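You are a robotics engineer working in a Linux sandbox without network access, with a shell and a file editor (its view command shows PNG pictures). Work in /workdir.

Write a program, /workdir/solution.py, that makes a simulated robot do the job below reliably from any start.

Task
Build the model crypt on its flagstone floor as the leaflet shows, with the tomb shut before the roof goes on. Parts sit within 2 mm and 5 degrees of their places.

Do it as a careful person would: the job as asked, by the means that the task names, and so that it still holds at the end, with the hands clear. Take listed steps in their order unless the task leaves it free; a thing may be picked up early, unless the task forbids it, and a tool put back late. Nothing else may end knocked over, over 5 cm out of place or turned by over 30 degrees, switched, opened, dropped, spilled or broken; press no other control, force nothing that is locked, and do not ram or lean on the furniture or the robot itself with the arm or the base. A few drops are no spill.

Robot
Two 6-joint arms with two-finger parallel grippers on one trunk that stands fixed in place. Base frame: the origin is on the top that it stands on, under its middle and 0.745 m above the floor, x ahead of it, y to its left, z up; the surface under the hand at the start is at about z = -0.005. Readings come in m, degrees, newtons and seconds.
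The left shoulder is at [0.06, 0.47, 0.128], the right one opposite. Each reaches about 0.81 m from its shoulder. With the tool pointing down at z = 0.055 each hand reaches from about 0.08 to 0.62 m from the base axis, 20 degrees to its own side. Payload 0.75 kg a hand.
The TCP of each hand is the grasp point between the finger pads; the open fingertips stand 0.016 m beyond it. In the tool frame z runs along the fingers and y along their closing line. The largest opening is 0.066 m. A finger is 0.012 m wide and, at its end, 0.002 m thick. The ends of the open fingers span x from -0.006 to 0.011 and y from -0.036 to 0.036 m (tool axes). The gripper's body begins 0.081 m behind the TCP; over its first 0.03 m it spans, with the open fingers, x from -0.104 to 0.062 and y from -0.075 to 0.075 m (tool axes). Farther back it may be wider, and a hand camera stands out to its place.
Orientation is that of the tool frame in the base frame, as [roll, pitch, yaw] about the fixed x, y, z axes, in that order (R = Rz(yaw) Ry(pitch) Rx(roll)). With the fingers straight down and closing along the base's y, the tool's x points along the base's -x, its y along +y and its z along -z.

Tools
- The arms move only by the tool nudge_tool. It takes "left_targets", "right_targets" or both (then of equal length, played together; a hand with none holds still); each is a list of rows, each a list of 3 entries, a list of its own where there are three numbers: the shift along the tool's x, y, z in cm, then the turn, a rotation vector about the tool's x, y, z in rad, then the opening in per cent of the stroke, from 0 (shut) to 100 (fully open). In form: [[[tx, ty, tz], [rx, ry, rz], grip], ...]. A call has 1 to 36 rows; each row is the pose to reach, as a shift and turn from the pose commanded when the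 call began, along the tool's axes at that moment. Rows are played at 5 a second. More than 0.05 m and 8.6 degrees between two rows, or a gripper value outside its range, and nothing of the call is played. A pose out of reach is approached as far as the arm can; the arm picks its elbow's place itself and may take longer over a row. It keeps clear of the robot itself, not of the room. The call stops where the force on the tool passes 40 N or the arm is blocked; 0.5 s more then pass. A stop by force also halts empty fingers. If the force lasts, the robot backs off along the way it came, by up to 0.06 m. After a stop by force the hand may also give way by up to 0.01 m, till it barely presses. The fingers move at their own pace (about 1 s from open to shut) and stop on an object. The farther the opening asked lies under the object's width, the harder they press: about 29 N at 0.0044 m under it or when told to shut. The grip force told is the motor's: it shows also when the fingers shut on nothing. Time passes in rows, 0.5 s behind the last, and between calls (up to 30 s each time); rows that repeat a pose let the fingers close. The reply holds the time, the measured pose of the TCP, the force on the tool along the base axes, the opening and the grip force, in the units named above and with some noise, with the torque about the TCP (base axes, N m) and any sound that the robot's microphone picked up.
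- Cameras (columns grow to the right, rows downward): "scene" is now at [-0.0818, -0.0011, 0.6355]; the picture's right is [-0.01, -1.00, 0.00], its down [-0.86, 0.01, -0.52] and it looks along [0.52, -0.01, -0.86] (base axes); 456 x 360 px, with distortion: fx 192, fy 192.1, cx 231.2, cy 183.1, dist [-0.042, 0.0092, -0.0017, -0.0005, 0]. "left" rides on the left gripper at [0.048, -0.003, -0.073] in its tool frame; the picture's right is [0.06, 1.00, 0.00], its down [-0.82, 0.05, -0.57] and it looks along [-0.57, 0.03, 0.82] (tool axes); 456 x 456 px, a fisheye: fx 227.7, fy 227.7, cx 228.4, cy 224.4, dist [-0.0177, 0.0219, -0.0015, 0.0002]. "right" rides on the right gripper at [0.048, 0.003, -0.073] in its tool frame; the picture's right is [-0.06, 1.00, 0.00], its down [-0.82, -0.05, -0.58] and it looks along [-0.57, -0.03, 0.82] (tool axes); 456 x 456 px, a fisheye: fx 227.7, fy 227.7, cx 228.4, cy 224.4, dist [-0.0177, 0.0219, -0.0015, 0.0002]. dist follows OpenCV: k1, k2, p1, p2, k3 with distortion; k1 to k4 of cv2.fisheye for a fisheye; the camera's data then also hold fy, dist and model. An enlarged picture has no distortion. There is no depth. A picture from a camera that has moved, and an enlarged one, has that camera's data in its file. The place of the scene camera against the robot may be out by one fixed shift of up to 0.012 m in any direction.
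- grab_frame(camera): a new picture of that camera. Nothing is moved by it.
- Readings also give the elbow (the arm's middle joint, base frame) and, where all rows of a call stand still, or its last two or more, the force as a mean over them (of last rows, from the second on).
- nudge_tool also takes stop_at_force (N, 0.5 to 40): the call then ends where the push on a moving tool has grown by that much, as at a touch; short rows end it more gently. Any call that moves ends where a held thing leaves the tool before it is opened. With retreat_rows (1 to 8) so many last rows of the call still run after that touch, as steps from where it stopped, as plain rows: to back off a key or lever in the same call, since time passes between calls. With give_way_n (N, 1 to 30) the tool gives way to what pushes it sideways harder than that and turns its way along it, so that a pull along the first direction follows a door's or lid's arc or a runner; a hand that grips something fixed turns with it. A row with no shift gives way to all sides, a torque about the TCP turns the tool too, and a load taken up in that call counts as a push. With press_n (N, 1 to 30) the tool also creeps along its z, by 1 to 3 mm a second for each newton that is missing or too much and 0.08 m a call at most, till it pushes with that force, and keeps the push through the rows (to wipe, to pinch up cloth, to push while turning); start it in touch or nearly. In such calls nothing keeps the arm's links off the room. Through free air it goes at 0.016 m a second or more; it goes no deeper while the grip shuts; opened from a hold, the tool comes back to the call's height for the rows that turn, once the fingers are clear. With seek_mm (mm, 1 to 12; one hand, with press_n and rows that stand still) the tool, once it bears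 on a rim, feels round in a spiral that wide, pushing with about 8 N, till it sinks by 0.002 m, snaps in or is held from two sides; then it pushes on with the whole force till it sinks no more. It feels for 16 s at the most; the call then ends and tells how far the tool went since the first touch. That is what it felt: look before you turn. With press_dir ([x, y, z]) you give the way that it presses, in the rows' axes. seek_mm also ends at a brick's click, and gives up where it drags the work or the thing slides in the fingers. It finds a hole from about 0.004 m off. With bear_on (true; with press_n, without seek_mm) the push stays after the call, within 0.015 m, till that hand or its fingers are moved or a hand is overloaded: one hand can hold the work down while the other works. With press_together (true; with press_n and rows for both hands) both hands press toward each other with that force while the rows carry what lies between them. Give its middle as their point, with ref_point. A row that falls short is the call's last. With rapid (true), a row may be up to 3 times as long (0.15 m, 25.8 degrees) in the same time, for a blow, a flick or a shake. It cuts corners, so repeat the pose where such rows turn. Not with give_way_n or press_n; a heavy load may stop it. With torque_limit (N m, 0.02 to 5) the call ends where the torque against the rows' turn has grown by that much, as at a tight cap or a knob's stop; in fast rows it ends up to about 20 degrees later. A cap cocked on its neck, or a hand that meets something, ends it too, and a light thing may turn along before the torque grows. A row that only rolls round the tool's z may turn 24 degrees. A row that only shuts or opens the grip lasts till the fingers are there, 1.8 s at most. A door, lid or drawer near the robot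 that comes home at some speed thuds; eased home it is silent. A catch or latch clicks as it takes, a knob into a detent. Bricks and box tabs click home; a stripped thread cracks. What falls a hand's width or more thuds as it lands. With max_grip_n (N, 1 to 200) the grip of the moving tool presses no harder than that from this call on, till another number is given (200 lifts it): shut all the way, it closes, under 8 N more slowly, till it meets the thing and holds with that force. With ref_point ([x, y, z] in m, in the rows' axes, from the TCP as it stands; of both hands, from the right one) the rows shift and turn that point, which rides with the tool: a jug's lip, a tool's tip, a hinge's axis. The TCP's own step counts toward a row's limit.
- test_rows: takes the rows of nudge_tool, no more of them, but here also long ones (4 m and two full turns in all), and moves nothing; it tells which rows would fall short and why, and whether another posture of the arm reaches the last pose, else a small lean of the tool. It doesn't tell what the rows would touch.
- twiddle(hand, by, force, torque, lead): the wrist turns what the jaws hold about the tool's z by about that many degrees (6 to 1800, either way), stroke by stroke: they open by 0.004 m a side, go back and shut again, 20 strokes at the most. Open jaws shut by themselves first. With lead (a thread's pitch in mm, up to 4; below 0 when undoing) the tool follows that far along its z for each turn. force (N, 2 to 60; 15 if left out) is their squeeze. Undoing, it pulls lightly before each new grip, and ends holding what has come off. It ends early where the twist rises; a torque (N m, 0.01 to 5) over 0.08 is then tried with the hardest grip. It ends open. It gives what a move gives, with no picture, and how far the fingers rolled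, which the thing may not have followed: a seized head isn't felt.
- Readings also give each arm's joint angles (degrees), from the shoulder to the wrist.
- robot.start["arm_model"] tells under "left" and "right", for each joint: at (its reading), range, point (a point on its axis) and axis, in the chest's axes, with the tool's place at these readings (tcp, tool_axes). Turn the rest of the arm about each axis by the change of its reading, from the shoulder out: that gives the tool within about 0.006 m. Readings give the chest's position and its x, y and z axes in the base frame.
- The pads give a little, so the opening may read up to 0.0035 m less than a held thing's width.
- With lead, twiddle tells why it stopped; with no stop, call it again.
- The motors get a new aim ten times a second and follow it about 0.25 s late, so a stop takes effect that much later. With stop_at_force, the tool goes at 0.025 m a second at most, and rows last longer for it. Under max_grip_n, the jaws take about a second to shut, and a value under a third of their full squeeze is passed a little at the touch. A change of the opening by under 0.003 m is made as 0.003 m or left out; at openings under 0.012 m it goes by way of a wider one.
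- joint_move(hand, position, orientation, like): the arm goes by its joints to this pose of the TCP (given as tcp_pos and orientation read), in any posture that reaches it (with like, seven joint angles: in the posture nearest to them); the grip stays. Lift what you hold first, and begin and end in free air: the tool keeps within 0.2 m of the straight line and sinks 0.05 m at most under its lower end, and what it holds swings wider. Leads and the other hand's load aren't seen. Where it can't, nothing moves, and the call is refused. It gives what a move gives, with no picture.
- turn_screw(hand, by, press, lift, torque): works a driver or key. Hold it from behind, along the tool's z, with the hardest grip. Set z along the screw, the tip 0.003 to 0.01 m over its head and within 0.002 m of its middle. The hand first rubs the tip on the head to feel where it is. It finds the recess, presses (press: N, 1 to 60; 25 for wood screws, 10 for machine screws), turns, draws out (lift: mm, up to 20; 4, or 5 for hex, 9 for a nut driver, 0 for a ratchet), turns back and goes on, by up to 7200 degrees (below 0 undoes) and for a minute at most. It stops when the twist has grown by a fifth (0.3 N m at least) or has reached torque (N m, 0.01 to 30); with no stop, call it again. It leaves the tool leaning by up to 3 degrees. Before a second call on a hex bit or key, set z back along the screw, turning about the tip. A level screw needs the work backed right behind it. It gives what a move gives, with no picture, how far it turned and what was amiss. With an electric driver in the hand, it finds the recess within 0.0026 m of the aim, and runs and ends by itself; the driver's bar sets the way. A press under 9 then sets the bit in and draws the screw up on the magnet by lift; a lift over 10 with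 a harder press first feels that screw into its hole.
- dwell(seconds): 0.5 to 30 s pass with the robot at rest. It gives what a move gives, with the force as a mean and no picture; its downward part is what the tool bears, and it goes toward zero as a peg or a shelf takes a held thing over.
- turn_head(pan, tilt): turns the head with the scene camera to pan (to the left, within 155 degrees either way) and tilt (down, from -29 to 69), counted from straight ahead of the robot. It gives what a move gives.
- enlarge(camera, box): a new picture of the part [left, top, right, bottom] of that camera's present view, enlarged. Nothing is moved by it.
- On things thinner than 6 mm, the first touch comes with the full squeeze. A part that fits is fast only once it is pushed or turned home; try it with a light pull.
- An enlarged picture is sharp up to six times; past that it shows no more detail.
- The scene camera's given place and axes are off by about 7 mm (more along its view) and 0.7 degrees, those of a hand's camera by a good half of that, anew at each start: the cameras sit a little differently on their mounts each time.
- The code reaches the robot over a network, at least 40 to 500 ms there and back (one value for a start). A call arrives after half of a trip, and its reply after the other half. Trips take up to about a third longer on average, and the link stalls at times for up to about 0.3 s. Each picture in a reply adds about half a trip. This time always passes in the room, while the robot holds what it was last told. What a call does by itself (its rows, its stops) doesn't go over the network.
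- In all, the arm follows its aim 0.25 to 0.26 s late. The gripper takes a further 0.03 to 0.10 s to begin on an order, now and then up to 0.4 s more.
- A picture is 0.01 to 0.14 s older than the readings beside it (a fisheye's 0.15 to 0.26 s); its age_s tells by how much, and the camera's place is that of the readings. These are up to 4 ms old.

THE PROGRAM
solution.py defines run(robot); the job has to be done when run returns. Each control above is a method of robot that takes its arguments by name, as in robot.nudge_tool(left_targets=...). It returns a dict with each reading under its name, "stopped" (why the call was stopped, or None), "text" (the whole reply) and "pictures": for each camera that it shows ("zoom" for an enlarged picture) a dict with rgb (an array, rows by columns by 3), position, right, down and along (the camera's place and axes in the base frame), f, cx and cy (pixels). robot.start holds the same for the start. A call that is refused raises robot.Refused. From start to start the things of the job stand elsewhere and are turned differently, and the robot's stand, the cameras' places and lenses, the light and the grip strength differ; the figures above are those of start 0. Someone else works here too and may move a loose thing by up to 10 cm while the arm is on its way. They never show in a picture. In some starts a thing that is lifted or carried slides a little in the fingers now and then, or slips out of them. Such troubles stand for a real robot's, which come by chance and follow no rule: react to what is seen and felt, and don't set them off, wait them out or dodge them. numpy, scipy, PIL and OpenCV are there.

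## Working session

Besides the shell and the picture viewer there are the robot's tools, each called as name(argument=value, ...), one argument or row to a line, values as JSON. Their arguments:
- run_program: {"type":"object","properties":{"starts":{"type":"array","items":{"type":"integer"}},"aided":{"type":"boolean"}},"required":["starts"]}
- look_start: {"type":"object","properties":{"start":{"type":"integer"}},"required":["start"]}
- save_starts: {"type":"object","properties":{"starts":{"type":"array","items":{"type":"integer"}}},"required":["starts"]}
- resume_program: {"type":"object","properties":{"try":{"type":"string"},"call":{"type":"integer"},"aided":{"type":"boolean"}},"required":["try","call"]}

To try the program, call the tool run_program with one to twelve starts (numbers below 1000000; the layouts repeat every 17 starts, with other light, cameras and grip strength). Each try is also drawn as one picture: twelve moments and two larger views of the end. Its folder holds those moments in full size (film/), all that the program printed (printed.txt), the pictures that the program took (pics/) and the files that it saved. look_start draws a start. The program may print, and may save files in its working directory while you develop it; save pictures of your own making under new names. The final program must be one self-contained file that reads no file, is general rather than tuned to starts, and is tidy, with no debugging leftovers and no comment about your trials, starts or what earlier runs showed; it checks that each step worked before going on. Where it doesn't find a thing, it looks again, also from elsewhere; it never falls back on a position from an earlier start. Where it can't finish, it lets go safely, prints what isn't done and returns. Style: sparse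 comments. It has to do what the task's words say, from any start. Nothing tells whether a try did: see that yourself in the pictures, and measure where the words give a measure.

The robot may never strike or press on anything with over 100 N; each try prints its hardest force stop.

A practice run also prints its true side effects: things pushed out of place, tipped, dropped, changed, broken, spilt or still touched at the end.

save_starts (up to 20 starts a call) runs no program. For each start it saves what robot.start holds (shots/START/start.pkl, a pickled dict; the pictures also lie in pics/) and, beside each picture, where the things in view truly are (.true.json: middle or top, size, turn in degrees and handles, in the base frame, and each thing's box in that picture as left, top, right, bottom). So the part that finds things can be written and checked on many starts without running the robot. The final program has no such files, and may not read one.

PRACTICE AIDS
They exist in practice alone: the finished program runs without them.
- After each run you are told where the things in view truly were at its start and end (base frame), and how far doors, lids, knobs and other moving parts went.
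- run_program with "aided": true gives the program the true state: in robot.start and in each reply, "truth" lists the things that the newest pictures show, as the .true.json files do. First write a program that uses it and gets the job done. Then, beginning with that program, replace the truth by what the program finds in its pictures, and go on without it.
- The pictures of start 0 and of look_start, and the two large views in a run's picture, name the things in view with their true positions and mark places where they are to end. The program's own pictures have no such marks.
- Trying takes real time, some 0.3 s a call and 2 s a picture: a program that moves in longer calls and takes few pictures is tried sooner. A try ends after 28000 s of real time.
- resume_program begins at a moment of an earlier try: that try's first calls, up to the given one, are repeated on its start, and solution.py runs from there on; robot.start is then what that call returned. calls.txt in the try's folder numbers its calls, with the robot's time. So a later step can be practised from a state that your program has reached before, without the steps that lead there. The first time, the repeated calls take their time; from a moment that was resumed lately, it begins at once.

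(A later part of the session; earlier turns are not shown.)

```bash
cd /workdir; cat src/e_fit.py src/f_survey.py
```

```text
# ---------------------------------------------------------------- fitting shapes to edges

def spread(shift, turn, axes=None):
    """Square root of a pose covariance, from deviations in mm and degrees along the given axes."""
    axes = np.eye(3) if axes is None else axes
    return np.kron(np.eye(2), axes) * np.r_[np.ones(3) * shift * MM, np.ones(3) * turn * DEG]


def carried(L, arm):
    """The spread L of a rigid motion, taken at a point that lies arm away."""
    return np.r_[L[:3] + np.cross(L[3:].T, arm).T, L[3:]]


def root(C):
    w, v = np.linalg.eigh(C)
    return v * np.sqrt(np.maximum(w, 0))


def compact(L):
    return root(L @ L.T)


def covered(eye, pts, cover):
    """Which points are hidden by the cover, a list of shapes with their poses and margins."""
    hidden = np.zeros(len(pts), bool)
    if len(pts):
        axis = unit(pts.mean(0) - eye)
        cone = math.acos(min((unit(pts - eye) @ axis).min(), 1))
        for shape, T, grow in cover:
            d = apply(T, shape.middle) - eye
            far = math.sqrt(d @ d)
            if d @ axis > far * math.cos(cone + math.asin(min(1.1 * shape.radius / far, 1))):
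                hidden |= shape.hides((eye - T[:3, 3]) @ T[:3, :3], (pts - T[:3, 3]) @ T[:3, :3], grow)
    return hidden


class Edges:
    """The edges that a picture shows across the visible marks of a shape at the pose T."""

    def __init__(self, view, shape, T, reach, cover=(), count=500):
        eye = view.T[:3, 3]
        pixel = norm(apply(T, shape.middle) - eye) / view.f
        m = shape.seen(apply(inv(T), eye), max(3 * pixel, shape.radius / 60))
        pts = apply(T, m[:, :3])
        uv = view.project(pts)
        along = view.project(pts + m[:, 3:6] @ T[:3, :3].T * pixel) - uv
        keep = view.holds(uv, 3) & ((pts - eye) @ view.T[:3, 2] > 0.02) & (norm(along) > 0.12)
        keep[keep] = ~covered(eye, pts[keep], cover)
        self.share = keep.sum() / max(len(m), 1)
        keep = thinned(np.flatnonzero(keep), count)
        self.n, self.reach = len(keep), reach
        self.marks, self.uv, pts, along = m[keep], uv[keep], pts[keep], along[keep]
        self.weight, along = np.minimum(norm(along), 1), unit(along)
        self.normal = np.c_[-along[:, 1], along[:, 0]]
        p = (pts - eye) @ view.T[:3, :3]
        g = np.c_[self.normal, -np.sum(self.normal * p[:, :2], 1) / p[:, 2]] * view.f / p[:, 2:] @ view.T[:3, :3].T
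        self.J = np.c_[g, np.cross(pts - T[:3, 3], g)]
        dark = np.sign(np.sum(g * (self.marks[:, 12:15] @ T[:3, :3].T), 1))

        s = np.arange(-reach - 2, reach + 3)
        grid = self.uv[:, None, None] + s[:, None] * self.normal[:, None, None]
        rows = sample(view.soft, grid + np.array([-1.5, 0, 1.5])[:, None, None] * along[:, None, None])
        profile = rows.mean(1)
        slope = (profile[:, 2:] - profile[:, :-2]) / 2
        power = norm(slope)
        lengthwise = norm(rows[:, 2, 2:-2] - rows[:, 0, 2:-2]) / 3
        a, b, c = power[:, :-2], power[:, 1:-1], power[:, 2:]
        peak = (b > a) & (b >= c) & (slope[:, 1:-1].sum(2) * dark[:, None] <= 0)
        faint = view.grain + profile[:, 2:-2].mean(2) / 80
        strength = peak * b ** 2 / (b ** 2 + faint ** 2 + 3 * lengthwise ** 2) * (0.7 + 0.3 * b / (b + 15))
        halo = cv2.dilate(np.ascontiguousarray(b), np.ones((1, 9))) if self.n else b
        strength *= np.minimum(1, 4 * b / (halo + 1e-6))
        where = s[2:-2] + (a - c) / np.minimum(2 * (a - 2 * b + c), -1e-6) * peak
        best = np.argsort(-strength, 1)[:, :3 + reach // 3]
        self.at, self.strength = np.take_along_axis(where, best, 1), np.take_along_axis(strength, best, 1)

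    def even_out(self):
        """Gives more weight to the few marks that alone tell something about the pose."""
        leverage = np.sum(self.J @ np.linalg.pinv(self.J.T * self.weight @ self.J, 1e-9) * self.J, 1)
        weight = self.weight * np.clip(leverage / np.median(leverage), 0.7, 8)
        self.weight = weight * self.weight.sum() / weight.sum()
        return self

    def support(self, d, blur):
        return self.strength * np.exp(-0.5 * ((self.at - (self.J @ d)[:, None]) / blur) ** 2)

    def scores(self, D, blur):
        s = np.arange(-2 * self.reach - 1, 2 * self.reach + 2, dtype=np.float32) / 2
        table = (self.strength[..., None] * np.exp(-0.5 * ((self.at[..., None] - s) / blur) ** 2)).max(1)
        table[:, [0, -1]] = 0
        column = np.clip(2 * (self.J @ D) + len(s) // 2 + 0.5, 0, len(s) - 1).astype(int)
        return self.weight @ np.take_along_axis(table, column, 1)

    def equations(self, d, blur):
        w = self.support(d, blur)
        total = w.sum(1)
        aim = (w * self.at).sum(1) / (total + 1e-9)
        JW = self.J.T * self.weight * total / (total + 0.25)
        return JW @ self.J, JW @ aim


class Fit:
    """The pose near T, within the spread L, at which a shape's edges lie best on those of the pictures.

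    sights lists pairs of a view and what covers it. score is the share of the visible edges that was found.
    """

    def __init__(self, shape, T, L, sights, search=True, even=False):
        self.T, self.score, self.n, self.share, self.L = T, 0.0, 0, 0.0, L
        x = np.zeros(L.shape[1])
        rng = np.random.default_rng(0)

        def gather(reach, count):
            found = [Edges(view, shape, moved(T, L @ x), reach, cover, count) for view, cover in sights]
            return [e.even_out() if even else e for e in found if e.n >= 8]

        def settle(y, blurs):
            for blur in blurs:
                H, b = map(sum, zip(*[e.equations(L @ (y - x), blur) for e in found]))
                H, b = L.T @ H @ L / (2 * blur) ** 2, L.T @ b / (2 * blur) ** 2
                y = np.linalg.solve(H + np.eye(len(x)), b + H @ x)
            return y, H + np.eye(len(x))

        def merit(y):
            return sum(e.weight @ e.support(L @ (y - x), 1.0).max(1) for e in found) / total - 0.004 * y @ y

        found = gather(4, 300)
        width = np.eye(len(x))
        for _ in range(2 * search):
            if not found:
                return
            doubt = max(np.percentile(norm(e.J @ L @ width), 85) for e in found)
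            if doubt < 1.2:
                break
            found = gather(int(min(3 * doubt + 3, 60)), 300)
            if not found:
                return
            total = sum(e.weight.sum() for e in found)
            Y = x[:, None] + 1.2 * width @ rng.normal(size=(len(x), 1200))
            Y[:, 0] = x
            metric = sum((e.J @ L).T @ (e.J @ L) for e in found) / sum(e.n for e in found)
            for blur in np.geomspace(np.clip(doubt / 3, 1.5, 5), 1.2, 4):
                value = sum(e.scores(L @ (Y - x[:, None]), blur) for e in found) / total - 0.004 * np.sum(Y * Y, 0)
                Y = Y[:, np.argsort(-value)[:300]]
                Z, elite = Y.T @ root(metric), []
                free = np.ones(len(Z), bool)
                while free.any() and len(elite) < 20:
                    elite.append(np.argmax(free))
                    free &= norm(Z - Z[elite[-1]]) > 0.8 * blur
                top = Y[:, elite]
                jitter = root(inv(4 * np.eye(len(x)) + metric * 3 / blur ** 2))
                Y = np.c_[top, np.repeat(top, 30, 1) + jitter @ rng.normal(size=(len(x), 30 * len(elite)))]
            x = max((settle(y, (2, 1.5, 1.2, 1))[0] for y in top.T[:8]), key=merit)
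            width = root(inv(np.eye(len(x)) + metric * 40 / doubt ** 2))
        for blurs in ((2, 1.5, 1.2, 1), (1, 0.8, 0.7, 0.7)):
            found = gather(5, 700)
            if not found:
                return
            y, H = settle(x, blurs)
            total = sum(e.weight.sum() for e in found)
            self.hits = found[0].support(L @ (y - x), 1.0).max(1)
            score, x = merit(y) + 0.004 * y @ y, y
        self.T, self.score, self.strain = moved(T, L @ x), score, math.sqrt(x @ x)
        self.n, self.share = sum(e.n for e in found), max(e.share for e in found)
        self.L = L @ root(inv(H))
        self.edges = found[0]


# ---------------------------------------------------------------- finding things

TABLE, MAT = -0.005, 0.004


def between(x, low, high, soft=0.05):
    return np.clip(np.minimum(x - low, high - x) / (2 * soft) + 0.5, 0, 1)


def in_bounds(p):
    mast = (p[..., 0] < 0.055) & (np.abs(p[..., 1]) < 0.055)
    return ~mast & (np.hypot(p[..., 0] - 0.06, np.abs(p[..., 1]) - 0.47) > 0.1) & (p[..., 0] < 0.68)


def direction(along):
    return np.round(np.arctan2(along[..., 1], along[..., 0]) * 8 / math.pi).astype(int) % 8


class Overview:
    """A picture of the bench, with how well each pixel matches each colour."""

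    def __init__(self, view, like=None, screens=()):
        """like is an overview that gives the white balance; screens are shapes and poses that hide the bench."""
        self.view, self.screens, self.levels = view, screens, {}
        if like:
            grid = view.on_level(np.mgrid[0.1:0.9:0.02, 0.1:0.7:0.02].reshape(2, -1).T * view.size, 0)
            here, there = (sample(v.soft, v.project(grid)) + 1 for v in (view, like.view))
            self.white = like.white * np.median(here / there, 0)
        else:
            grid = np.mgrid[0.08:0.48:0.005, -0.33:0.33:0.005, 0:1].reshape(3, -1).T
            probe = sample(view.soft, view.project(grid)) + 1
            probe = probe[np.argsort(probe[:, 0] / probe[:, 2])]
            mat, wood = (np.median(part, 0) for part in np.array_split(probe, 4)[::3])
            self.white = np.sqrt(mat * wood)
        light = np.log(view.soft / self.white + 0.1)
        warm, green = light[..., 0] - light[..., 2], light[..., 1] - (light[..., 0] + light[..., 2]) / 2
        plain, lit, dim = between(green, -0.12, 0.2), between(light[..., 1], -0.3, 9, 0.1), between(light[..., 1], -9, 0.3, 0.1)
        self.known = np.zeros(warm.shape, np.uint8)
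        self.paper = between(warm, -0.15, 0.22) * plain * between(light[..., 1], 0.3, 9)
        self.colours = np.stack([
            between(warm, -0.15, 0.22) * plain * lit, between(warm, 0.19, 0.9) * plain * lit,
            between(light[..., 1], -9, -0.35, 0.1) * between(warm, -0.36, 0.8), between(warm, 0.8, 9),
            between(warm, -9, -0.65), between(warm, 0.45, 9), between(warm, -0.7, -0.2) * plain,
            np.full_like(warm, 0.8), between(warm, -0.2, 0.85) * plain * dim, between(warm, 0.22, 1.1) * plain * dim], -1)

    def level(self, scale):
        """Edge strength in eight directions and the colour maps, at 1 / scale of the size."""
        if scale not in self.levels:
            def small(image):
                return cv2.resize(image, None, fx=1 / scale, fy=1 / scale, interpolation=cv2.INTER_AREA)

            image = small(self.view.soft)
            gx, gy = (cv2.Scharr(image, -1, i, 1 - i, scale=1 / 32) for i in (1, 0))
            xx, yy, xy = (gx * gx).sum(2), (gy * gy).sum(2), (gx * gy).sum(2)
            power, angle = np.hypot(xx - yy, 2 * xy), np.arctan2(2 * xy, xx - yy) / 2
            maps = [power / (power + 150) * np.sin(angle - k * math.pi / 8) ** 10 for k in range(8)]
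            maps = [m * (small((self.known >> k & 1).astype(np.float32)) < 0.2) for k, m in enumerate(maps)]
            maps = [0.35 * m + 0.65 * cv2.dilate(m, np.ones((3, 3))) for m in maps]
            self.levels[scale] = np.array(maps + [small(self.colours[..., k]) for k in range(len(COLOURS))])
        return self.levels[scale]

    def hues(self, shape, T, cover=()):
        """How well the picture has the colours of the shape at T."""
        eye = self.view.T[:3, 3]
        spots = shape.spots_seen(apply(inv(T), eye))
        spots = spots[~covered(eye, apply(T, spots[:, :3]), cover)]
        u, v = np.clip(self.view.project(apply(T, spots[:, :3])).round(), 0, self.view.size - 1).astype(int).T
        colour = shaded(spots[:, 6], spots[:, 3:6] @ T[:3, :3].T)
        weight = (1.5 + spots[:, 3:6] @ T[2, :3]) / np.sqrt(np.bincount(colour, minlength=1))[colour]
        return weight @ self.colours[v, u, colour] / (weight.sum() + 1e-9)

    def explain(self, thing, cover):
        """Notes the thing's edges, so that they don't count for another."""
        eye = self.view.T[:3, 3]
        marks = thing.shape.seen(apply(inv(thing.T), eye), MM)
        marks = marks[~covered(eye, apply(thing.T, marks[:, :3]), cover)]
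        a, b = (self.view.project(apply(thing.T, marks[:, :3] + k * MM * marks[:, 3:6])) for k in (0, 1))
        keep = self.view.holds(a, 3)
        (u, v), way = a[keep].round().astype(int).T, direction(b - a)[keep]
        for du, dv in itertools.product(range(-2, 3), repeat=2):
            self.known[v + dv, u + du] |= sum(1 << (way + k) % 8 for k in (-1, 0, 1)).astype(np.uint8)
        self.levels = {}

    def merit(self, thing, fit, cover):
        """The share of the thing's edges that shows and that nothing else explains, times its match in colour."""
        e = fit.edges
        weight = e.weight * np.where(e.marks[:, 15] == FINE, 0.2, 1)
        shown = weight * ~covered(self.view.T[:3, 3], apply(thing.T, e.marks[:, :3]), cover)
        u, v = e.uv.round().astype(int).T
        fresh = 1 - (self.known[v, u] >> (direction(e.normal) + 4) % 8 & 1)
        share = fit.share * shown.sum() / weight.sum()
        return shown @ (fit.hits * fresh) / (shown.sum() + 10) * self.hues(thing.shape, thing.T, cover) * min(1, 0.4 + share)

    def guesses(self, shape, turns, free, count):
        """The poses, with one of the given orientations, at which the shape matches the free pixels best."""
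        view, eye, pad = self.view, self.view.T[:3, 3], 40
        scale = 2 ** (round(2 * math.log2(max(shape.radius * view.f / eye[2] / 21, 1.4))) / 2)
        maps = self.level(scale)
        free = cv2.resize(free, maps.shape[:0:-1], interpolation=cv2.INTER_AREA)
        main = maps[8 + shaded(np.bincount(shape.spots[:, 6].astype(int)).argmax(), UP)].max(0) * free
        near = cv2.erode(free, np.ones((3, 3))) * cv2.dilate(main, np.ones((3, 3)))
        busy = np.array([cv2.blur(m * near, (25, 25)) for m in maps[:8]])
        busy = np.min([busy[k] + busy[k - 1] + busy[k - 2] + busy[k - 3] for k in range(8)], 0)
        worth = (cv2.blur(main, (11, 11)) > 0.2) * (cv2.blur(main, (25, 25)) > 0.2) * busy
        pixels = np.argwhere((worth > 0.08) & (np.indices(worth.shape).sum(0) % 2 == 0))
        cells = pixels // 20 @ (1000, 1)
        maps = np.pad(maps * free + 0.4 * (1 - free), ((0, 0), (pad, pad), (pad, pad)))
        strides = np.array(maps.strides) // maps.itemsize
        sketches, found = {}, []
        groups = sorted((pixels[cells == cell] for cell in np.unique(cells)), key=lambda vu: -worth[tuple(vu.T)].max())
        for vu in groups[:25000 // len(turns)]:
            centres = view.on_level((vu[:, ::-1] + 0.5) * scale - 0.5, MAT + 0.012)
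            centre = centres.mean(0)
            key = tuple(np.round(4 * unit(eye - centre)))
            if key not in sketches:
                sketches[key] = np.array([shape.sketch(eye - centre, R) for R in turns])
            sketch = sketches[key]
            J = (view.project(centre + MM * np.eye(3)) - view.project(centre)) / (MM * scale)
            along, colour = sketch[..., 3:6] @ J, sketch[..., 6].astype(int)
            index = np.where(colour < 0, direction(along), 8 + colour) * strides[0]
            index += np.clip(np.round(sketch[..., :3] @ J), -pad, pad).astype(int) @ strides[:0:-1]
            weights = np.stack([norm(along), colour >= 0], 1).astype(np.float32)
            values = maps.take(index[..., None] + (vu + pad) @ strides[1:])
            score = (weights / weights.sum(2, keepdims=True) @ values).prod(1)
            found += [(score[k].max(), centres[score[k].argmax()], turns[k]) for k in np.argsort(-score.max(1))[:12]]
        best = []
        for score, p, R in sorted(found, key=lambda f: -f[0]):
            close = [Q for q, Q in best if math.dist(p, q) < 0.4 * shape.radius]
            if score > 0.2 and len(best) < count and len(close) < 3 and all(np.sum(Q * R) < 2.75 for Q in close):
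                best.append((p, R))
        return [pose(p - R @ shape.middle, R) for p, R in best]

    def outline(self, mask, shape, T, value=0):
        for corners in shape.corners:
            cv2.fillConvexPoly(mask, cv2.convexHull(self.view.project(apply(T, corners)).round().astype(int)), value)


def orientations(kind, leaning):
    """The ways in which a thing rests on a level top, or all ways."""
    rests = list(kind.rests)
    if leaning:
        rests += [rx(tilt * DEG) @ rz(roll * DEG) for tilt in range(15, 180, 15)
                 for roll in range(0, 360 // kind.fold, 30)]
    return [rz(yaw * DEG) @ R for R in rests
            for yaw in np.arange(0, 360 / (kind.fold if abs(R[2, 2]) > 0.99 else 1), 15 if leaning else 7.5 if kind.hollows else 10)]


class Bench:
    """What lies where. The frame is the scene camera's, set level and to height by the crypt's floor."""

    def __init__(self):
        self.things, self.fix, self.mat, self.mat_half = [], np.eye(4), np.eye(4), np.ones(2)
        self.lost_at, self.mistakes = np.zeros(3), []

    @property
    def floor(self):
        return self.things[0]

    @property
    def built(self):
        return [t for t in self.things if t.goal or t is self.floor]

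    def crypt(self):
        """The floor and what is built on it, as one shape."""
        shape = Shape()
        for thing in self.built:
            shape.add(thing.shape, inv(self.floor.T) @ thing.T)
        return shape.done()

    def cover(self, *subjects):
        return [(t.shape, t.T, -1.5 * MM if t.kind.hollows else 0) for t in self.things if t not in subjects]

    def forget(self, thing):
        self.things.remove(thing)
        self.lost_at = thing.middle

    def of(self, kind):
        return [t for t in self.things if t.kind is kind]

    def ground(self, pts):
        on_mat = np.all(np.abs(apply(inv(self.mat), pts)[:, :2]) < self.mat_half, 1)
        z = np.where(on_mat, MAT, TABLE)
        for t in self.things:
            if t.kind.hollows:
                p, corners = apply(inv(t.T), pts)[:, :2], t.shape.corners[0]
                top = np.full(len(p), corners[:, 2].max())
                for hollow in np.array(t.kind.hollows) * MM:
                    top[np.all(np.abs(p - hollow[:2]) < hollow[2:4], 1)] = hollow[4]
                z = np.where(np.all(np.abs(p) < corners.max(0)[:2] - MM, 1), t.T[2, 3] + top, z)
        return z

    def grounded(self, shape, T, eye):
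        """T slid along the line of sight until the shape rests on what is below it."""
        ray = eye - apply(T, shape.middle)
        ray /= ray[2]
        pts = apply(T, shape.vertices)
        lifts = TABLE - pts[:, 2].min() + np.arange(0, 30) * MM
        pts = (pts + lifts[:, None, None] * ray).reshape(-1, 3)
        clear = (pts[:, 2] - self.ground(pts)).reshape(len(lifts), -1).min(1) > -0.5 * MM
        return shifted(T, ray * lifts[np.argmax(clear)])

    def try_on(self, over, kind, T):
        """The thing as it fits the picture near T, and its twin."""
        eye, found = over.view.T[:3, 3], []
        tilt = 4 if kind.holds else 0.2
        size = max(2.5, kind.shape.radius / MM / 20)
        for twin in kind.twins(T):
            fit = Fit(kind.shape, self.grounded(kind.shape, T @ twin, eye), spread((size, size, 1), (tilt, tilt, 4)),
                      [(over.view, self.cover())])
            T = self.grounded(kind.shape, fit.T, eye)
            thing = Thing(kind, T)
            mistaken = sum(t.kind is kind and norm(t.middle - thing.middle) < 0.012 for t in self.mistakes)
            if fit.score < 0.2 + 0.15 * mistaken or not in_bounds(thing.middle):
                break
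            found.append((thing, fit))
        return found

    def find_mat(self, over):
        mask = cv2.morphologyEx((over.colours[..., COLOURS.index("mat")] > 0.5).astype(np.uint8),
                                cv2.MORPH_CLOSE, np.ones((5, 5)))
        mask = cv2.morphologyEx(mask, cv2.MORPH_OPEN, np.ones((15, 15)))
        _, labels, stats, _ = cv2.connectedComponentsWithStats(mask)
        areas = stats[1:, cv2.CC_STAT_AREA]
        uv = np.argwhere(np.isin(labels, 1 + np.flatnonzero(areas > 0.15 * areas.max())))[::3, ::-1]
        centre, size, angle = cv2.minAreaRect(over.view.on_level(uv, MAT)[:, :2].astype(np.float32))
        quarters = round(angle / 90)
        self.mat = pose((*centre, MAT), rz((angle - 90 * quarters) * DEG))
        self.mat_half = np.roll(size, quarters) / 2

    def find_leaflet(self, over):
        """It stands behind the mat."""
        x, y = np.mgrid[0.03:0.045:0.003, -0.6:0.6:0.002]
        uv = over.view.project(apply(self.mat, np.stack([x + self.mat_half[0], y, 0 * x + TABLE - MAT], -1)))
        paper = (sample(over.paper, uv) * over.view.holds(uv)).max(0)
        middle = y[0, np.convolve(paper, np.hanning(212) ** 0.1, "same").argmax()]
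        self.things.append(Thing(LEAFLET, self.mat @ pose((self.mat_half[0] + 0.025, middle, TABLE - MAT))))

    def free_pixels(self, over):
        uv = np.indices(over.view.size[::-1] // 4)[::-1].transpose(1, 2, 0) * 4 + 1.5
        free = cv2.resize(in_bounds(over.view.on_level(uv, MAT)).astype(np.float32), tuple(over.view.size))
        for t in self.things:
            if not t.kind.hollows or t.kind is ROOF and not t.goal:
                over.outline(free, t.shape, t.T)
        for shape, T in over.screens:
            over.outline(free, shape, T)
        return free

    def missing(self, kind):
        return kind.count - len(self.of(kind))

    def search(self, over, kinds, least, leaning=False):
        """Adds the things of these kinds that are missing and match the picture well enough."""
        def guesses(kind):
            if kind is WALL_RACK:
                return [pose(w.T[:3, 3], rz(yaw_of(w.T))) @ pose((0, y * MM, 0))
                        for w in self.of(WALL) for _, y in RACK_SLOTS]
            return over.guesses(kind.shape, orientations(kind, leaning), free, 6 + 5 * self.missing(kind))

        free = self.free_pixels(over)
        found = [pair for kind in filter(self.missing, kinds) for T in guesses(kind) for pair in self.try_on(over, kind, T)]
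        new = None
        while found:
            for thing, fit in found:
                if new is None or norm(thing.middle - new.middle) < 1.6 * (thing.shape.radius + new.shape.radius):
                    thing.score = over.merit(thing, fit, self.cover())
            new, _ = found.pop(int(np.argmax([thing.score for thing, _ in found])))
            if new.score < least:
                break
            if self.missing(new.kind):
                over.explain(new, self.cover())
                self.things.append(new)

    def name_walls(self, view):
        """Tells new walls apart by where their faces differ from stone."""
        names = [goal.name for goal in GOALS if goal.name in OPENINGS]
        walls, costs = [], []
        z, x = np.mgrid[13:44, -26:27]
        for wall in self.of(WALL):
            if wall.name in names:
                names.remove(wall.name)
                continue
            y = np.full(x.shape, 5 * np.sign(apply(inv(wall.T), view.T[:3, 3])[1]))
            face = np.log(sample(view.soft, view.project(apply(wall.T, np.stack([x, y, z], -1) * MM))) + 5)
            odd = norm(face - np.median(face[np.abs(x) > 20], 0)) > 0.55
            walls.append(wall)
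            costs.append({name: np.mean(odd != ((np.abs(x) < hole[0]) & (z > hole[1]) if hole else False))
                          for name, hole in OPENINGS.items()})
        for i, j in zip(*linear_sum_assignment(np.reshape([c[n] for c in costs for n in names], (len(walls), len(names))))):
            walls[i].name, walls[i].shape = names[j], WALL_SHAPES[names[j]]

    def look_for_missing(self, over):
        self.account(over)
        self.search(over, [WALL, ROOF, PILLAR_RACK], 0.42)
        self.search(over, [WALL_RACK], 0.45)
        for wall in self.of(WALL):
            if wall.name == WALL.name:
                wall.T = self.grounded(wall.shape, wall.T, over.view.T[:3, 3])
        for least, leaning in ((0.5, False), (0.42, False), (0.44, True), (0.38, False)):
            self.search(over, PARTS, least, leaning)
        self.name_walls(over.view)

    def find_floor(self, over, shape):
        view, fits, free = over.view, [], np.ones(over.known.shape, np.float32)
        for T in over.guesses(FLOOR.shape, orientations(FLOOR, False), free if self.things else self.free_pixels(over), 4):
            L = np.c_[spread(5, (0.6, 0.6, 3)), np.r_[0.012 * unit(view.T[:3, 3] - T[:3, 3]), 0, 0, 0]]
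            fits += [Fit(shape, T @ pose(R=rz(turn * DEG)), L, [(view, ())]) for turn in (-3, 3, 177, 183)]
        if not fits or max(f.score for f in fits) < 0.3:
            raise Trouble("the floor is not in sight")
        return Fit(shape, max(fits, key=lambda f: f.score).T, spread(20, 2), [(view, ())], False)

    def move_floor(self, T):
        change = T @ inv(self.floor.T)
        for thing in self.built:
            thing.T = change @ thing.T

    def set_up(self, over):
        view, T = over.view, self.find_floor(over, FLOOR.shape).T
        level = pose(view.on_level(view.project(T[:3, 3]), MAT + 0.016), rz(yaw_of(T)))
        self.fix = level @ inv(T)
        view.T = self.fix @ view.T
        self.things.append(Thing(FLOOR, level))
        self.find_mat(over)
        self.find_leaflet(over)

    def recheck(self, over):
        """Finds the floor afresh, and forgets the loose things that are gone from where they were."""
        view = over.view
        fit = Fit(self.crypt(), self.floor.T, spread((3, 3, 1), (0.3, 0.3, 2)), [(view, self.cover(*self.built))])
        note('recheck floor', fit.score, delta(self.floor.T, fit.T) / U)  #dev
        if fit.score < 0.55:
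            with contextlib.suppress(Trouble):
                fit = max(fit, self.find_floor(over, self.crypt()), key=lambda f: f.score)
        self.move_floor(pose(view.on_level(view.project(fit.T[:3, 3]), MAT + 0.016), rz(yaw_of(fit.T))))
        for thing in [t for t in self.things if t not in self.built and t.kind is not LEAFLET and t.middle[2] < 0.13]:
            fit = Fit(thing.shape, thing.T, spread(2, 2), [(view, self.cover(thing))])
            if thing in self.mistakes or fit.share > 0.35 and over.merit(Thing(thing.kind, fit.T), fit, self.cover(thing)) < 0.3:
                note('gone', thing.name, fit.score, fit.share)  #dev
                self.forget(thing)

    def account(self, over):
        """Notes the edges of all known things."""
        for thing in self.things:
            if thing.kind is not LEAFLET:
                fit = Fit(thing.shape, thing.T, spread(1.5, 1), [(over.view, self.cover(thing))])
                over.explain(Thing(thing.kind, fit.T), self.cover(thing))
```

```bash
cd /workdir; cat src/g_arm.py src/h_plan.py src/z_dev.py
```

```text
# ---------------------------------------------------------------- arms

STROKE = 0.066


class Trouble(Exception):
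    """A step did not work out."""


def pixels(lens, T, pts):
    """Where the points show in the whole picture of the camera that stands at T."""
    p = apply(inv(T), pts)
    radius = np.maximum(norm(p[:, :2]), 1e-9)
    angle = np.arctan2(radius, p[:, 2])
    r = angle if lens["model"] == "fisheye" else np.tan(np.minimum(angle, 1.1))
    r = r * (1 + lens["dist"][0] * r ** 2 + lens["dist"][1] * r ** 4)
    return p[:, :2] * (lens["f"] * r / radius)[:, None] + (lens["cx"], lens["cy"])


def enlarge(robot, camera, lens, middle, share):
    size = np.array(lens["rgb"].shape[1::-1])
    low = np.clip(middle - size * share / 2, 0, size * (1 - share))
    box = [int(round(n)) for n in np.r_[low, low + size * share]]
    return robot.enlarge(camera=camera, box=box)["pictures"]["zoom"]


class Arm:
    """One arm, with its calibration (base shift, joint offsets, camera mount) and its joints' friction."""

    PRIOR = np.r_[[10 * MM] * 3, np.array([0.15, 0.15, 0.6, 1.2, 1.2, 1.2, 2.5, 2, 2.2]) * DEG,
                  [3.5 * MM] * 3, [0.3 * DEG] * 3, np.array([0.6, 0.6, 0.3, 0.3]) * DEG]

    def __init__(self, robot, side):
        self.robot, self.side = robot, side
        self.lens = robot.start["pictures"][side]
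        self.learnt, self.bias = np.zeros((2, 6)), np.zeros(6)
        self.aim, self.opening = None, STROKE
        self.held, self.hold = None, None
        self.unlearn()
        self.read(robot.start)
        self.mount = inv(fk(side, self.q)) @ View(self.lens).T

    def read(self, reply):
        R = Rotation.from_euler("xyz", reply[self.side + "_orientation"], degrees=True).as_matrix()
        sign = -1 if self.side == "left" else 1
        q = np.delete(reply[self.side + "_joint angles"], 2) * DEG * (sign, 1, 1, sign, 1, sign)
        weight = np.array([1e4] * 3 + [600] * 3)
        J = jacobian(self.side, q) * weight[:, None]
        miss = delta(fk(self.side, q), pose(reply[self.side + "_tcp_pos"], R)) * weight
        self.q = q + np.linalg.solve(J.T @ J + np.eye(6) * 600 ** 2, J.T @ miss)
        self.width, self.reply = reply[self.side + "_gripper_width"], reply

    # calibration

    def unlearn(self):
        self.fix, self.doubt, self.sightings, self.tips = np.zeros(len(self.PRIOR)), np.diag(self.PRIOR), [], np.eye(4)

    @property
    def calibrated(self):
        return len(self.sightings) >= 5

    def levers(self, q):
        """Measures of the weight that the shoulder, elbow, forearm and wrist bear."""
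        elbow, wrist, T = chain(self.side, q)
        out = rz(q[0])[:, 0]
        near, far = (elbow - SHOULDER[self.side]) @ out, (wrist + 0.07 * T[:3, 2] - SHOULDER[self.side]) @ out
        return np.r_[far + 0.8 * near, far - near, np.cross(T[:3, 2], EZ) @ jacobian(self.side, q)[3:, 3:5]]

    def offsets(self, q):
        return self.fix[6:12] + np.r_[0, self.fix[18:] * self.levers(q), 0]

    @property
    def base(self):
        return moved(np.eye(4), self.fix[:6])

    @property
    def eye(self):
        return moved(self.mount, self.fix[12:18])

    @property
    def T(self):
        return self.tool(self.q)

    def flange(self, q):
        return self.base @ fk(self.side, q + self.offsets(q))

    def tool(self, q):
        return self.flange(q) @ self.tips

    def joints(self, T):
        """The readings at which the fingers truly stand at T; for many poses, without the share of the load."""
        q = ik(self.side, inv(self.base) @ T @ inv(self.tips))
        return q - (self.fix[6:12] if q.ndim > 1 else self.offsets(q - self.fix[6:12]))

    def influence(self, q, point):
        """How each calibration value moves a point that rides with the camera."""
        T = self.flange(q)
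        J = carried(jacobian(self.side, q + self.offsets(q)), point - T[:3, 3])
        mount = carried(np.kron(np.eye(2), T[:3, :3]), point - apply(T, self.eye[:3, 3]))
        return np.c_[carried(np.eye(6), point), J, mount, J[:, 1:5] * self.levers(q)]

    def uncertainty(self, point):
        return np.c_[1.5 * self.influence(self.q, point) @ self.doubt, spread(0.5, 0.2)]

    def learn(self, view, seen, known, L):
        """Calibrates on a thing that stands at known and was seen at seen, with the spread L."""
        self.sightings.append((view.q, inv(view.T) @ seen, known, inv(compact(np.c_[L, spread(0.25, 0.08)]))))
        for step in range(4):
            H, b = np.diag(self.PRIOR ** -2), -self.fix / self.PRIOR ** 2
            for q, relative, known, W in self.sightings:
                guess = self.flange(q) @ self.eye @ relative
                J, miss = W @ self.influence(q, guess[:3, 3]), W @ delta(guess, known)
                trust = 1 / (1 + miss @ miss / 25) if step else 1
                H, b = H + trust * J.T @ J, b + trust * J.T @ miss
            self.fix = self.fix + np.linalg.solve(H, b)
        self.doubt = root(inv(H))

    def look(self, pts):
        uv = pixels(self.lens, self.flange(self.q) @ self.eye, pts)
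        share = np.clip(np.ptp(uv, axis=0).max() / len(self.lens["rgb"]), 1 / 6, 0.62)
        view = View(enlarge(self.robot, self.side, self.lens, (uv.min(0) + uv.max(0)) / 2, share))
        miss = delta(fk(self.side, self.q), view.T @ inv(self.mount))
        self.q = view.q = self.q + np.linalg.lstsq(jacobian(self.side, self.q), miss, rcond=0.01)[0]
        view.T = self.flange(self.q) @ self.eye
        return view

    def find_tips(self):
        view = self.look(apply(self.T, [(0.01, -0.045, 0.02), (-0.01, 0.045, -0.01)]))
        fit = Fit(finger_shape(self.width), self.T, spread(2.5, 0.2), [(view, ())])
        note('tips', fit.score, (inv(self.T) @ fit.T)[:3, 3] / MM, self.fix[:18] / np.r_[U, [DEG] * 6, U])  #dev
        if fit.score > 0.5:
            self.tips = self.tips @ pose((inv(self.T) @ fit.T)[:3, 3])

    # motion

    def band(self, q):
        """How far each joint stands from its aim while it turns up (first row) or down (second row)."""
        shoulder, elbow = self.levers(q)[:2]
        return self.learnt + DEG * np.array([[-0.25, 0.1 + 0.6 * shoulder, 0.45 * elbow, -0.2, -0.04, -0.3],
                                             [0.25, 0.3 + 2.5 * shoulder, 0.2 + 2.7 * elbow, 0.2, 0.22, 0.3]])

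    def send(self, aims, openings):
        if self.aim is None:
            self.anchor()
        for i in range(0, len(aims), 36):
            steps = [inv(fk(self.side, self.aim)) @ fk(self.side, a) for a in aims[i:i + 36]]
            rows = [[(S[:3, 3] * 100).tolist(), rotvec(S[:3, :3]).tolist(), float(np.clip(100 * w / STROKE, 0, 100))]
                    for S, w in zip(steps, openings[i:])]
            before = (self.q, self.aim)  #dev
            self.read(self.robot.nudge_tool(**{self.side + "_targets": rows}))
            moves(self, before, aims[i:i + 36])  #dev
            self.aim, self.opening = aims[i + len(rows) - 1], openings[i + len(rows) - 1]
            if self.reply["stopped"]:
                self.aim = None
                raise Trouble("the arm stopped: " + str(self.reply["stopped"]))

    def back_off(self):
        """Rises a little after a stop, when the commanded pose is known only roughly."""
        up = fk(self.side, self.q)[2, :3]
        rows = [[(up * cm).tolist(), [0, 0, 0], 100 * self.opening / STROKE] for cm in (1, 2, 3, 4)]
        self.read(self.robot.nudge_tool(**{self.side + "_targets": rows}))

    def anchor(self):
        """Rows count from the commanded pose; this sets it to a known one at which the arm stays put."""
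        aim = self.q - self.band(self.q).mean(0)
        T = fk(self.side, aim)
        angles = Rotation.from_matrix(T[:3, :3]).as_euler("xyz", degrees=True)
        self.read(self.robot.joint_move(hand=self.side, position=T[:3, 3].tolist(), orientation=angles.tolist(),
                                        like=list(self.reply[self.side + "_joint angles"])))
        self.aim = aim

    def follow(self, path, pace=0.03, opening=None, wait=0, rest=1):
        """Moves through the joint readings in path, by about pace per row, allowing for friction and sag."""
        start = self.q
        knots = np.array([start] + list(path))
        steps = [jacobian(self.side, (a + b) / 2) @ (b - a) for a, b in zip(knots, knots[1:])]
        cost = np.r_[0, np.cumsum([max(norm(d[:3]) / pace, norm(d[3:]) / (6.5 * DEG), 1e-6) for d in steps])]
        cost += np.r_[0, np.cumsum(np.abs(np.diff(knots, axis=0)).max(1))] / (60 * DEG)
        at = np.linspace(0, cost[-1], math.ceil(cost[-1]) + 1)
        if len(at) > 3:
            at = np.r_[0, at[1] * 0.35, at[1:-1], at[-1] - at[1] * 0.3, at[-1]]
        qs = np.array([np.interp(at, cost, column) for column in knots.T]).T
        way, aims = np.zeros(6), []
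        for a, b in zip(qs, qs[1:]):
            way = np.clip(way + (b - a) / (0.05 * DEG), -1, 1)
            low, high = self.band(b)
            aims.append(b - (low + high) / 2 + way * (high - low) / 2)
        aims = self.within_limits(aims) + aims[-1:] * rest
        aims = [self.aim] * wait + aims
        self.send(aims, [self.opening if opening is None else opening] * len(aims))
        return way * (np.abs(qs[-1] - qs[max(len(qs) - 4, 0)]) > 0.25 * DEG)

    def within_limits(self, aims):
        if self.aim is None:
            self.anchor()
        out = [self.aim]
        for aim in aims:
            d = delta(fk(self.side, out[-1]), fk(self.side, aim))
            out += list(np.linspace(out[-1], aim, 2 + int(max(norm(d[:3]) / 0.046, norm(d[3:]) / (8 * DEG))))[1:])
        return out[1:]

    def travel(self, path, **how):
        """A move through free air, from which the friction of the joints is learnt."""
        way = self.follow(path, **how)
        miss = np.clip(self.q - self.aim - self.band(self.q), -0.4 * DEG, 0.4 * DEG)
        self.learnt += 0.12 * miss * [way > 0.9, way < -0.9]

    def line(self, A, B):
        steps = np.linspace(0, 1, 2 + int(norm(A[:3, 3] - B[:3, 3]) / 0.01))[1:]
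        path = np.array([self.joints(blend(A, B, t)) for t in steps])
        low = self.joints(min(A, B, key=lambda T: T[2, 3]))
        return list(np.clip(low + wrap(path - low), *LIMITS))

    def rise(self, height, pace=0.01):
        self.travel(self.line(self.T, shifted(self.T, height * EZ)), pace=pace)

    def grip(self, opening, rows=4):
        if self.aim is None:
            self.anchor()
        self.send([self.aim] * rows, [opening] * rows)


# ---------------------------------------------------------------- planning

MARGINS = np.array([0, 2, 4, 7, 12, 20])
TIERS = [(8 * MM, 2, 4, 0.0), (5 * MM, 1, 3, 0.7), (2.5 * MM, 0, 1, 3.0)]  # finger gap, margins of tips and hand, cost
TIP = np.array([5.5, 0, 16]) * MM


def hand_points():
    """Points on the gripper: place, the side that they move to as it opens, whether they face outward."""
    rows = []
    for z, side, outer in itertools.product((16, 13, 10, 6, 1, -5, -12, -20, -29, -39, -49, -60, -71), SIDES, (0, 1)):
        low, high, y = (np.interp(z, (-49, -20, 16), values) for values in
                        ((-23, -12.5, 0.5), (23, 17.5, 10.5), (31, 18, 2) if outer else (6.5, 3.6, 0)))
        rows += [(x, side * y, z, side, outer) for x in np.linspace(low, high, 3)]
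    for box in (((-25, 25), (-76, 76), (-111, -81)), ((-32, 32), (-50, 50), (-150, -111)), ((34, 63), (-18, 18), (-100, -59)),
                ((-104, -25), (-25, 25), (-140, -93)), ((-113, -104), (-25, 25), (-135, -108)),
                ((-35, 35), (-35, 35), (-235, -150))):
        grid = np.array(list(itertools.product(*[np.linspace(a, b, 2 + (b - a) // 19) for a, b in box])))
        rows += [(*p, 0, 0) for p in grid[np.any((grid == grid[0]) | (grid == grid[-1]), 1)]]
    return np.array(rows) * (MM, MM, MM, 1, 1)


HAND_POINTS = hand_points()


def grasps_of(kind):
    """The tool's poses in the thing's frame, their widths and their costs."""
    found = []
    for (rank, (axis, point, width)), angle in itertools.product(enumerate(kind.holds), range(0, 360, 10)):
        R = np.c_[np.roll(axis, 1), axis, np.cross(np.roll(axis, 1), axis)] @ ry(angle * DEG)
        for depth, cost in ((3, 0), (-1, 0.7), (-5, 2)):
            G = pose(np.multiply(point, MM), R) @ pose(EZ * depth * MM - TIP)
            hand = HAND_POINTS[:, :3] + EY * HAND_POINTS[:, 3:4] * (width / 2 + 1.5) * MM
            pinched = apply(G, [TIP - 3.5 * MM * EZ])[0]
            if kind.shape.distance(apply(G, hand)).min() > 0 and np.all((kind.shape.low < pinched) & (pinched < kind.shape.high)):
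                found.append((G, width * MM, cost + 0.4 * min(rank, 2)))
    return [np.array(column) for column in zip(*found)]


GRASPS = {kind: grasps_of(kind) for kind in PARTS}


class Terrain:
    """The height of everything on the bench in mm, widened by each of the margins."""

    LOW, SIZE = np.array([-0.25, -0.8, TABLE]), np.array([1050, 1600])

    def __init__(self, bench, without=()):
        solids = [apply(t.T, corners) for t in bench.things if t not in without for corners in t.shape.corners]
        solids += [corners + EZ * TABLE for corners in TRUNK.corners]
        solids.append(apply(bench.mat, oblong(*2 * bench.mat_half, 0)))
        top = np.zeros(self.SIZE, np.uint8)
        for pts in sorted(solids, key=lambda p: p[:, 2].max()):
            cells = np.round((pts - self.LOW) / MM).astype(np.int32)
            cv2.fillConvexPoly(top, cv2.convexHull(cells[:, [1, 0]]), int(np.clip(cells[:, 2].max(), 0, 255)))
        discs = [cv2.getStructuringElement(cv2.MORPH_ELLIPSE, (2 * m + 1, 2 * m + 1)) for m in MARGINS]
        self.maps = np.array([cv2.dilate(top, disc) for disc in discs])

    def height(self, pts, margin):
        cells = np.clip(((pts[..., :2] - self.LOW[:2]) / MM + 0.5).astype(int), 0, self.SIZE - 1)
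        top = self.maps[margin, cells[..., 0], cells[..., 1]]
        return TABLE + top * MM + 0.05 * (top == 255)

    def slack(self, poses, widths, tier):
        """How far the hand could sink from each pose before it comes too near to something."""
        gap, fine, coarse, _ = tier
        bulky = HAND_POINTS[:, 2] < -10 * MM
        apart = HAND_POINTS[:, 3] * (np.reshape(widths, (-1, 1)) / 2 + gap * HAND_POINTS[:, 4])
        pts = (HAND_POINTS[:, :3] + apart[..., None] * EY) @ poses[:, :3, :3].transpose(0, 2, 1) + poses[:, None, :3, 3]
        room = pts[..., 2] - self.height(pts, np.where(bulky, coarse, fine))
        return (room - MM * np.where(bulky, MARGINS[coarse], MARGINS[fine] / 2)).min(1)

    def tiers(self, poses, widths):
        """For each pose the first tier at which the hand is clear, or one past the last."""
        tier = np.zeros(len(poses), int)
        for k, limits in enumerate(TIERS):
            which = np.flatnonzero(tier == k)
            tier[which] += self.slack(poses[which], widths[which], limits) < 0
        return tier

    def spots(self, radius):
        """Level, empty places between the arms, the roomiest first."""
        top = self.maps[0, ::4, ::4]
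        step = cv2.morphologyEx(top, cv2.MORPH_GRADIENT, np.ones((3, 3)))
        level, room = (4 * MM * cv2.distanceTransform(mask.astype(np.uint8), cv2.DIST_L2, 5)
                       for mask in (step == 0, top < (MAT - TABLE) / MM + 2))
        xy = np.indices(top.shape).transpose(1, 2, 0) * 4 * MM + self.LOW[:2]
        worth = np.minimum(room, 0.09) + 0.04 - 0.1 * np.abs(xy[..., 1])
        worth *= (level > radius + 0.006) & (room > radius + 0.012) & np.all(np.abs(xy - (0.28, 0)) < (0.21, 0.33), -1)
        found = []
        while worth.max() > 0 and len(found) < 7:
            cell = np.unravel_index(worth.argmax(), worth.shape)
            found.append(np.r_[xy[cell], TABLE + top[cell] * MM])
            worth *= norm(xy - xy[cell]) > 0.08
        return found


def strain(arm, poses):
    """The cost of an arm's posture at tool poses from which it must be able to rise."""
    low, high = arm.joints(poses), arm.joints(shifted(poses, 0.07 * EZ))
    room = np.minimum(np.minimum(low, high) - LIMITS[0], LIMITS[1] - np.maximum(low, high)) / DEG
    wrist = poses[:, :3, 3] - HAND * poses[:, :3, 2] - SHOULDER[arm.side]
    fine = (room.min(1) > 0) & (room[:, 2] > 6) & (np.abs(low - high).max(1) < 0.9) & (wrist[:, 2] > 0)
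    cost = np.sum(np.maximum(1 - room / (5, 5, 27, 15, 8, 15), 0) ** 2 * (1, 1, 4, 1, 1, 1), 1)
    cost += 2 * np.maximum(1 - norm(wrist[:, :2]) / 0.2, 0) + 0.06 * (low[:, 5] ** 2 + low[:, 3] ** 2)
    return np.where(fine, cost, np.inf)


class Placement:
    """A thing at the pose T, and the cost of each grasp of it there by each arm."""

    def __init__(self, kind, T, arms, terrain, extra=0.0):
        G, widths, _ = GRASPS[kind]
        self.poses, self.extra = T @ kind.turns, extra
        tools = self.poses[:, None] @ G
        steep = (tools[..., 2, 2] < -0.3) & (np.abs(tools[..., 2, 1]) < (0.2 if kind.fold == ROUND else 0.6))
        tools, widths = tools[steep], np.broadcast_to(widths, steep.shape)[steep]
        cost = np.array([strain(arm, tools) for arm in arms]) + 2.5 * (1 + tools[:, 2, 2]) ** 2 + 2 * np.abs(tools[:, 2, 1])
        near = np.isfinite(cost).any(0)
        cost[:, near] += np.array([tier[3] for tier in TIERS] + [np.inf])[terrain.tiers(tools[near], widths[near])]
        table = np.full((len(arms),) + steep.shape, np.inf)
        table[:, steep] = cost
        self.cost, self.turn = table.min(1), table.argmin(1)


class Leg:
    """The best way to carry a thing between two placements in one grasp."""

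    def __init__(self, thing, arms, start, end):
        G, widths, costs = GRASPS[thing.kind]
        total = start.cost + costs + end.cost + end.extra
        a, k = np.unravel_index(total.argmin(), total.shape)
        self.thing, self.arm, self.G, self.width, self.cost = thing, arms[a], G[k], widths[k], total[a, k]
        self.start, self.end, self.goal = start.poses[start.turn[a, k]], end.poses[end.turn[a, k]], None


def stopovers(kind, arms, terrain):
    found = []
    for spot, (rank, R) in itertools.product(terrain.spots(kind.shape.radius), enumerate(kind.rests)):
        for yaw in np.arange(0, 360 / (kind.fold if abs(R[2, 2]) > 0.99 else 1), 30):
            T = pose(R=rz(yaw * DEG) @ R)
            foot = np.r_[apply(T, kind.shape.middle)[:2], apply(T, kind.shape.vertices)[:, 2].min()]
            found.append(Placement(kind, shifted(T, spot - foot), arms, terrain, 2.5 + 1.5 * min(rank, 1)))
    return found


def first_leg(thing, arms, terrain, start, end):
    """The first leg of the cheapest way from start to end, by way of the table where that is better."""
    ends = [end]
    if Leg(thing, arms, start, end).cost > 3:
        ends += stopovers(thing.kind, arms, terrain)
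        costs, extras = np.array([p.cost for p in ends]), np.array([p.extra for p in ends])
        onward = np.where(extras, np.inf, 0)
        for _ in range(3):
            best = (costs + onward[:, None, None]).min(0) + GRASPS[thing.kind][2]
            onward = np.minimum(onward, extras + (costs + best).min((1, 2)))
        for placement, value in zip(ends, onward):
            placement.extra = value
    legs = [Leg(thing, arms, start, placement) for placement in ends]
    leg = min(legs, key=lambda x: x.cost)
    return leg, leg is legs[0]


def next_leg(bench, arms, goals, setbacks=0):
    """Matches the loose parts to the goals of one step and picks the move to make first.

    Setbacks vary the choice of grasp.
    """
    parts = [t for t in bench.things if not t.goal and t.name in [g.name for g in goals]]
    table, options = np.full((len(parts), len(goals)), 100.0), {}
    for i, thing in enumerate(parts):
        terrain = Terrain(bench, [thing])
        start = Placement(thing.kind, thing.T, arms, terrain)
        start.cost += min(setbacks, 4) * (np.random.default_rng(setbacks).random(start.cost.shape) > 0.25)
        for j, goal in enumerate(goals):
            if goal.name == thing.name:
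                end = Placement(thing.kind, bench.floor.T @ goal.T, arms, terrain)
                far = norm(thing.T[:3, 3] - end.poses[0, :3, 3])
                table[i, j] = min(Leg(thing, arms, start, end).cost, 4.5) + far - 20 * (far < 0.03)
                options[i, j] = (terrain, start, end)

    def urgency(pair):
        in_the_way = np.all(np.abs(apply(inv(bench.floor.T), parts[pair[0]].middle)) < (0.11, 0.07, 1))
        return 50 * in_the_way + 3 * np.minimum(options[pair][2].cost, 5).mean() - 0.3 * table[pair]

    for i, j in sorted(filter(options.get, zip(*linear_sum_assignment(table))), key=urgency, reverse=True):
        leg, direct = first_leg(parts[i], arms, *options[i, j])
        if np.isfinite(leg.cost):
            leg.goal = goals[j] if direct else None
            return leg
    raise Trouble("no way is found to the " + " or the ".join(sorted({goal.name for goal in goals})))


def route(arm, T, terrain):
    """Joint readings that lead up, across and down to the tool pose T, drawing the arm in where it has to."""
    load = apply(arm.hold, thinned(arm.held.shape.marks(6 * MM)[:, :3], 400)) if arm.held else TIP[None]
    start, tried = arm.T, []
    lowest = min(start[2, 3], T[2, 3]) + 0.025 if arm.held else 0.115
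    for level, tuck in sorted(itertools.product(lowest + np.arange(0, 0.22, 0.015), (0, 10, 20, 35)),
                              key=lambda way: way[0] + way[1] / 150):
        a, b = (shifted(X, EZ * max(level - X[2, 3], 0)) for X in (start, T))
        up, down = arm.line(start, a), arm.line(T, b)[::-1] + arm.line(T, T)
        t = np.linspace(0, 1, 4 + int(np.abs((up[-1] - down[0]) * (3, 3, 2, 1, 1, 0.6)).max() / (5 * DEG)))[:, None]
        across = up[-1] + t * (down[0] - up[-1]) + (1 - (2 * t - 1) ** 4) * (0, -1, 1, 0, 0, 0) * tuck * DEG
        across = np.clip(across, *LIMITS)
        poses = np.array([arm.tool(q) for q in across])
        pts = load @ poses[:, :3, :3].transpose(0, 2, 1) + poses[:, None, :3, 3]
        slack = min(terrain.slack(poses, arm.width if arm.held else STROKE, (0, 4, 4, 0))[1:-1].min(),
                    (pts[..., 2] - terrain.height(pts, 3)).min() - 8 * MM)
        tried.append((slack - 0.0002 * len(tried), up + list(across[1:-1]) + down))
        if slack > 6 * MM:
            return tried[-1][1]
    note('route is tight', max(x[0] for x in tried))  #dev
    return max(tried, key=lambda x: x[0])[1]


import pickle, time, os  #dev
np.set_printoptions(linewidth=220, suppress=True, precision=1)  #dev
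U = np.r_[[MM] * 3, [DEG] * 3]  #dev
DEV = {'n': 0, 'b': None, 'cp': 0}  #dev
def clock():  #dev
    return max(a.reply['clock'] for a in DEV['b'].arms) if DEV['b'] else 0  #dev
def note(*a):  #dev
    print('%.0f' % clock(), *['%.2f' % x if isinstance(x, (float, np.floating)) else '[' + ' '.join('%.1f' % v for v in x) + ']' if isinstance(x, np.ndarray) else x for x in a], flush=True)  #dev
def keep(tag, view, b, arm, thing=None, T=None):  #dev
    DEV['n'] += 1  #dev
    pickle.dump(dict(tag=tag, view=dict(view.__dict__, soft=None), things=[(t.name, t.T, t is thing, bool(t.goal)) for t in b.bench.things], T=T, mat=(b.bench.mat, b.bench.mat_half), tool=arm and arm.T, width=arm and arm.width), open('k%03d.pkl' % DEV['n'], 'wb'))  #dev
    return 'k%d' % DEV['n']  #dev
def moves(a, before, aims):  #dev
    import sys; names = [sys._getframe(k).f_code.co_name for k in (2, 3, 4)]  #dev
    pickle.dump(dict(side=a.side, q0=before[0], aim0=before[1], aims=np.array(aims), q=a.q, learnt=a.learnt.copy(), band=a.band(a.q), clock=a.reply['clock'], by=names, force=a.reply[a.side + '_ft_force'], torque=a.reply[a.side + '_torque'], held=a.held and a.held.name), open('moves.pkl', 'ab'))  #dev
def checkpoint(b):  #dev
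    arms = [{k: v for k, v in a.__dict__.items() if k not in ('robot', 'reply')} for a in b.arms]  #dev
    things = [(t.kind.name, t.name, t.T, None, GOALS.index(t.goal) if t.goal else None) for t in b.bench.things]  #dev
    pickle.dump((arms, things, dict(b.bench.__dict__, things=[], mistakes=[]), b.lens), open('cp%07.1f.pkl' % clock(), 'wb'))  #dev
def resumed(b, robot, path=None):  #dev
    DEV['b'] = b  #dev
    if path or robot.start['clock'] > 1:  #dev
        arms, things, bench, b.lens = pickle.load(open(path or '/workdir/dev/resume.pkl', 'rb'))  #dev
        for a, d in zip(b.arms, arms): a.__dict__.update(d)  #dev
        b.bench.__dict__.update(bench)  #dev
        for kind, name, T, L, goal in things:  #dev
            t = Thing({k.name: k for k in PARTS + (FLOOR, LEAFLET, PILLAR_RACK, WALL_RACK)}[kind], T)  #dev
            t.name, t.shape, t.goal = name, WALL_SHAPES.get(name, t.shape), None if goal is None else GOALS[goal]  #dev
            b.bench.things.append(t)  #dev
    return b  #dev
def mishap(b, leg): pass  #dev
_run = run  #dev
def run(robot):  #dev
    import traceback  #dev
    try: _run(robot)  #dev
    except Exception: print(traceback.format_exc())  #dev
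    print(' ' * 2000)  #dev
```

```bash
cd /workdir; cat src/*.py > solution.py; python3 -c "import solution"; echo ok
```

```text
ok
```

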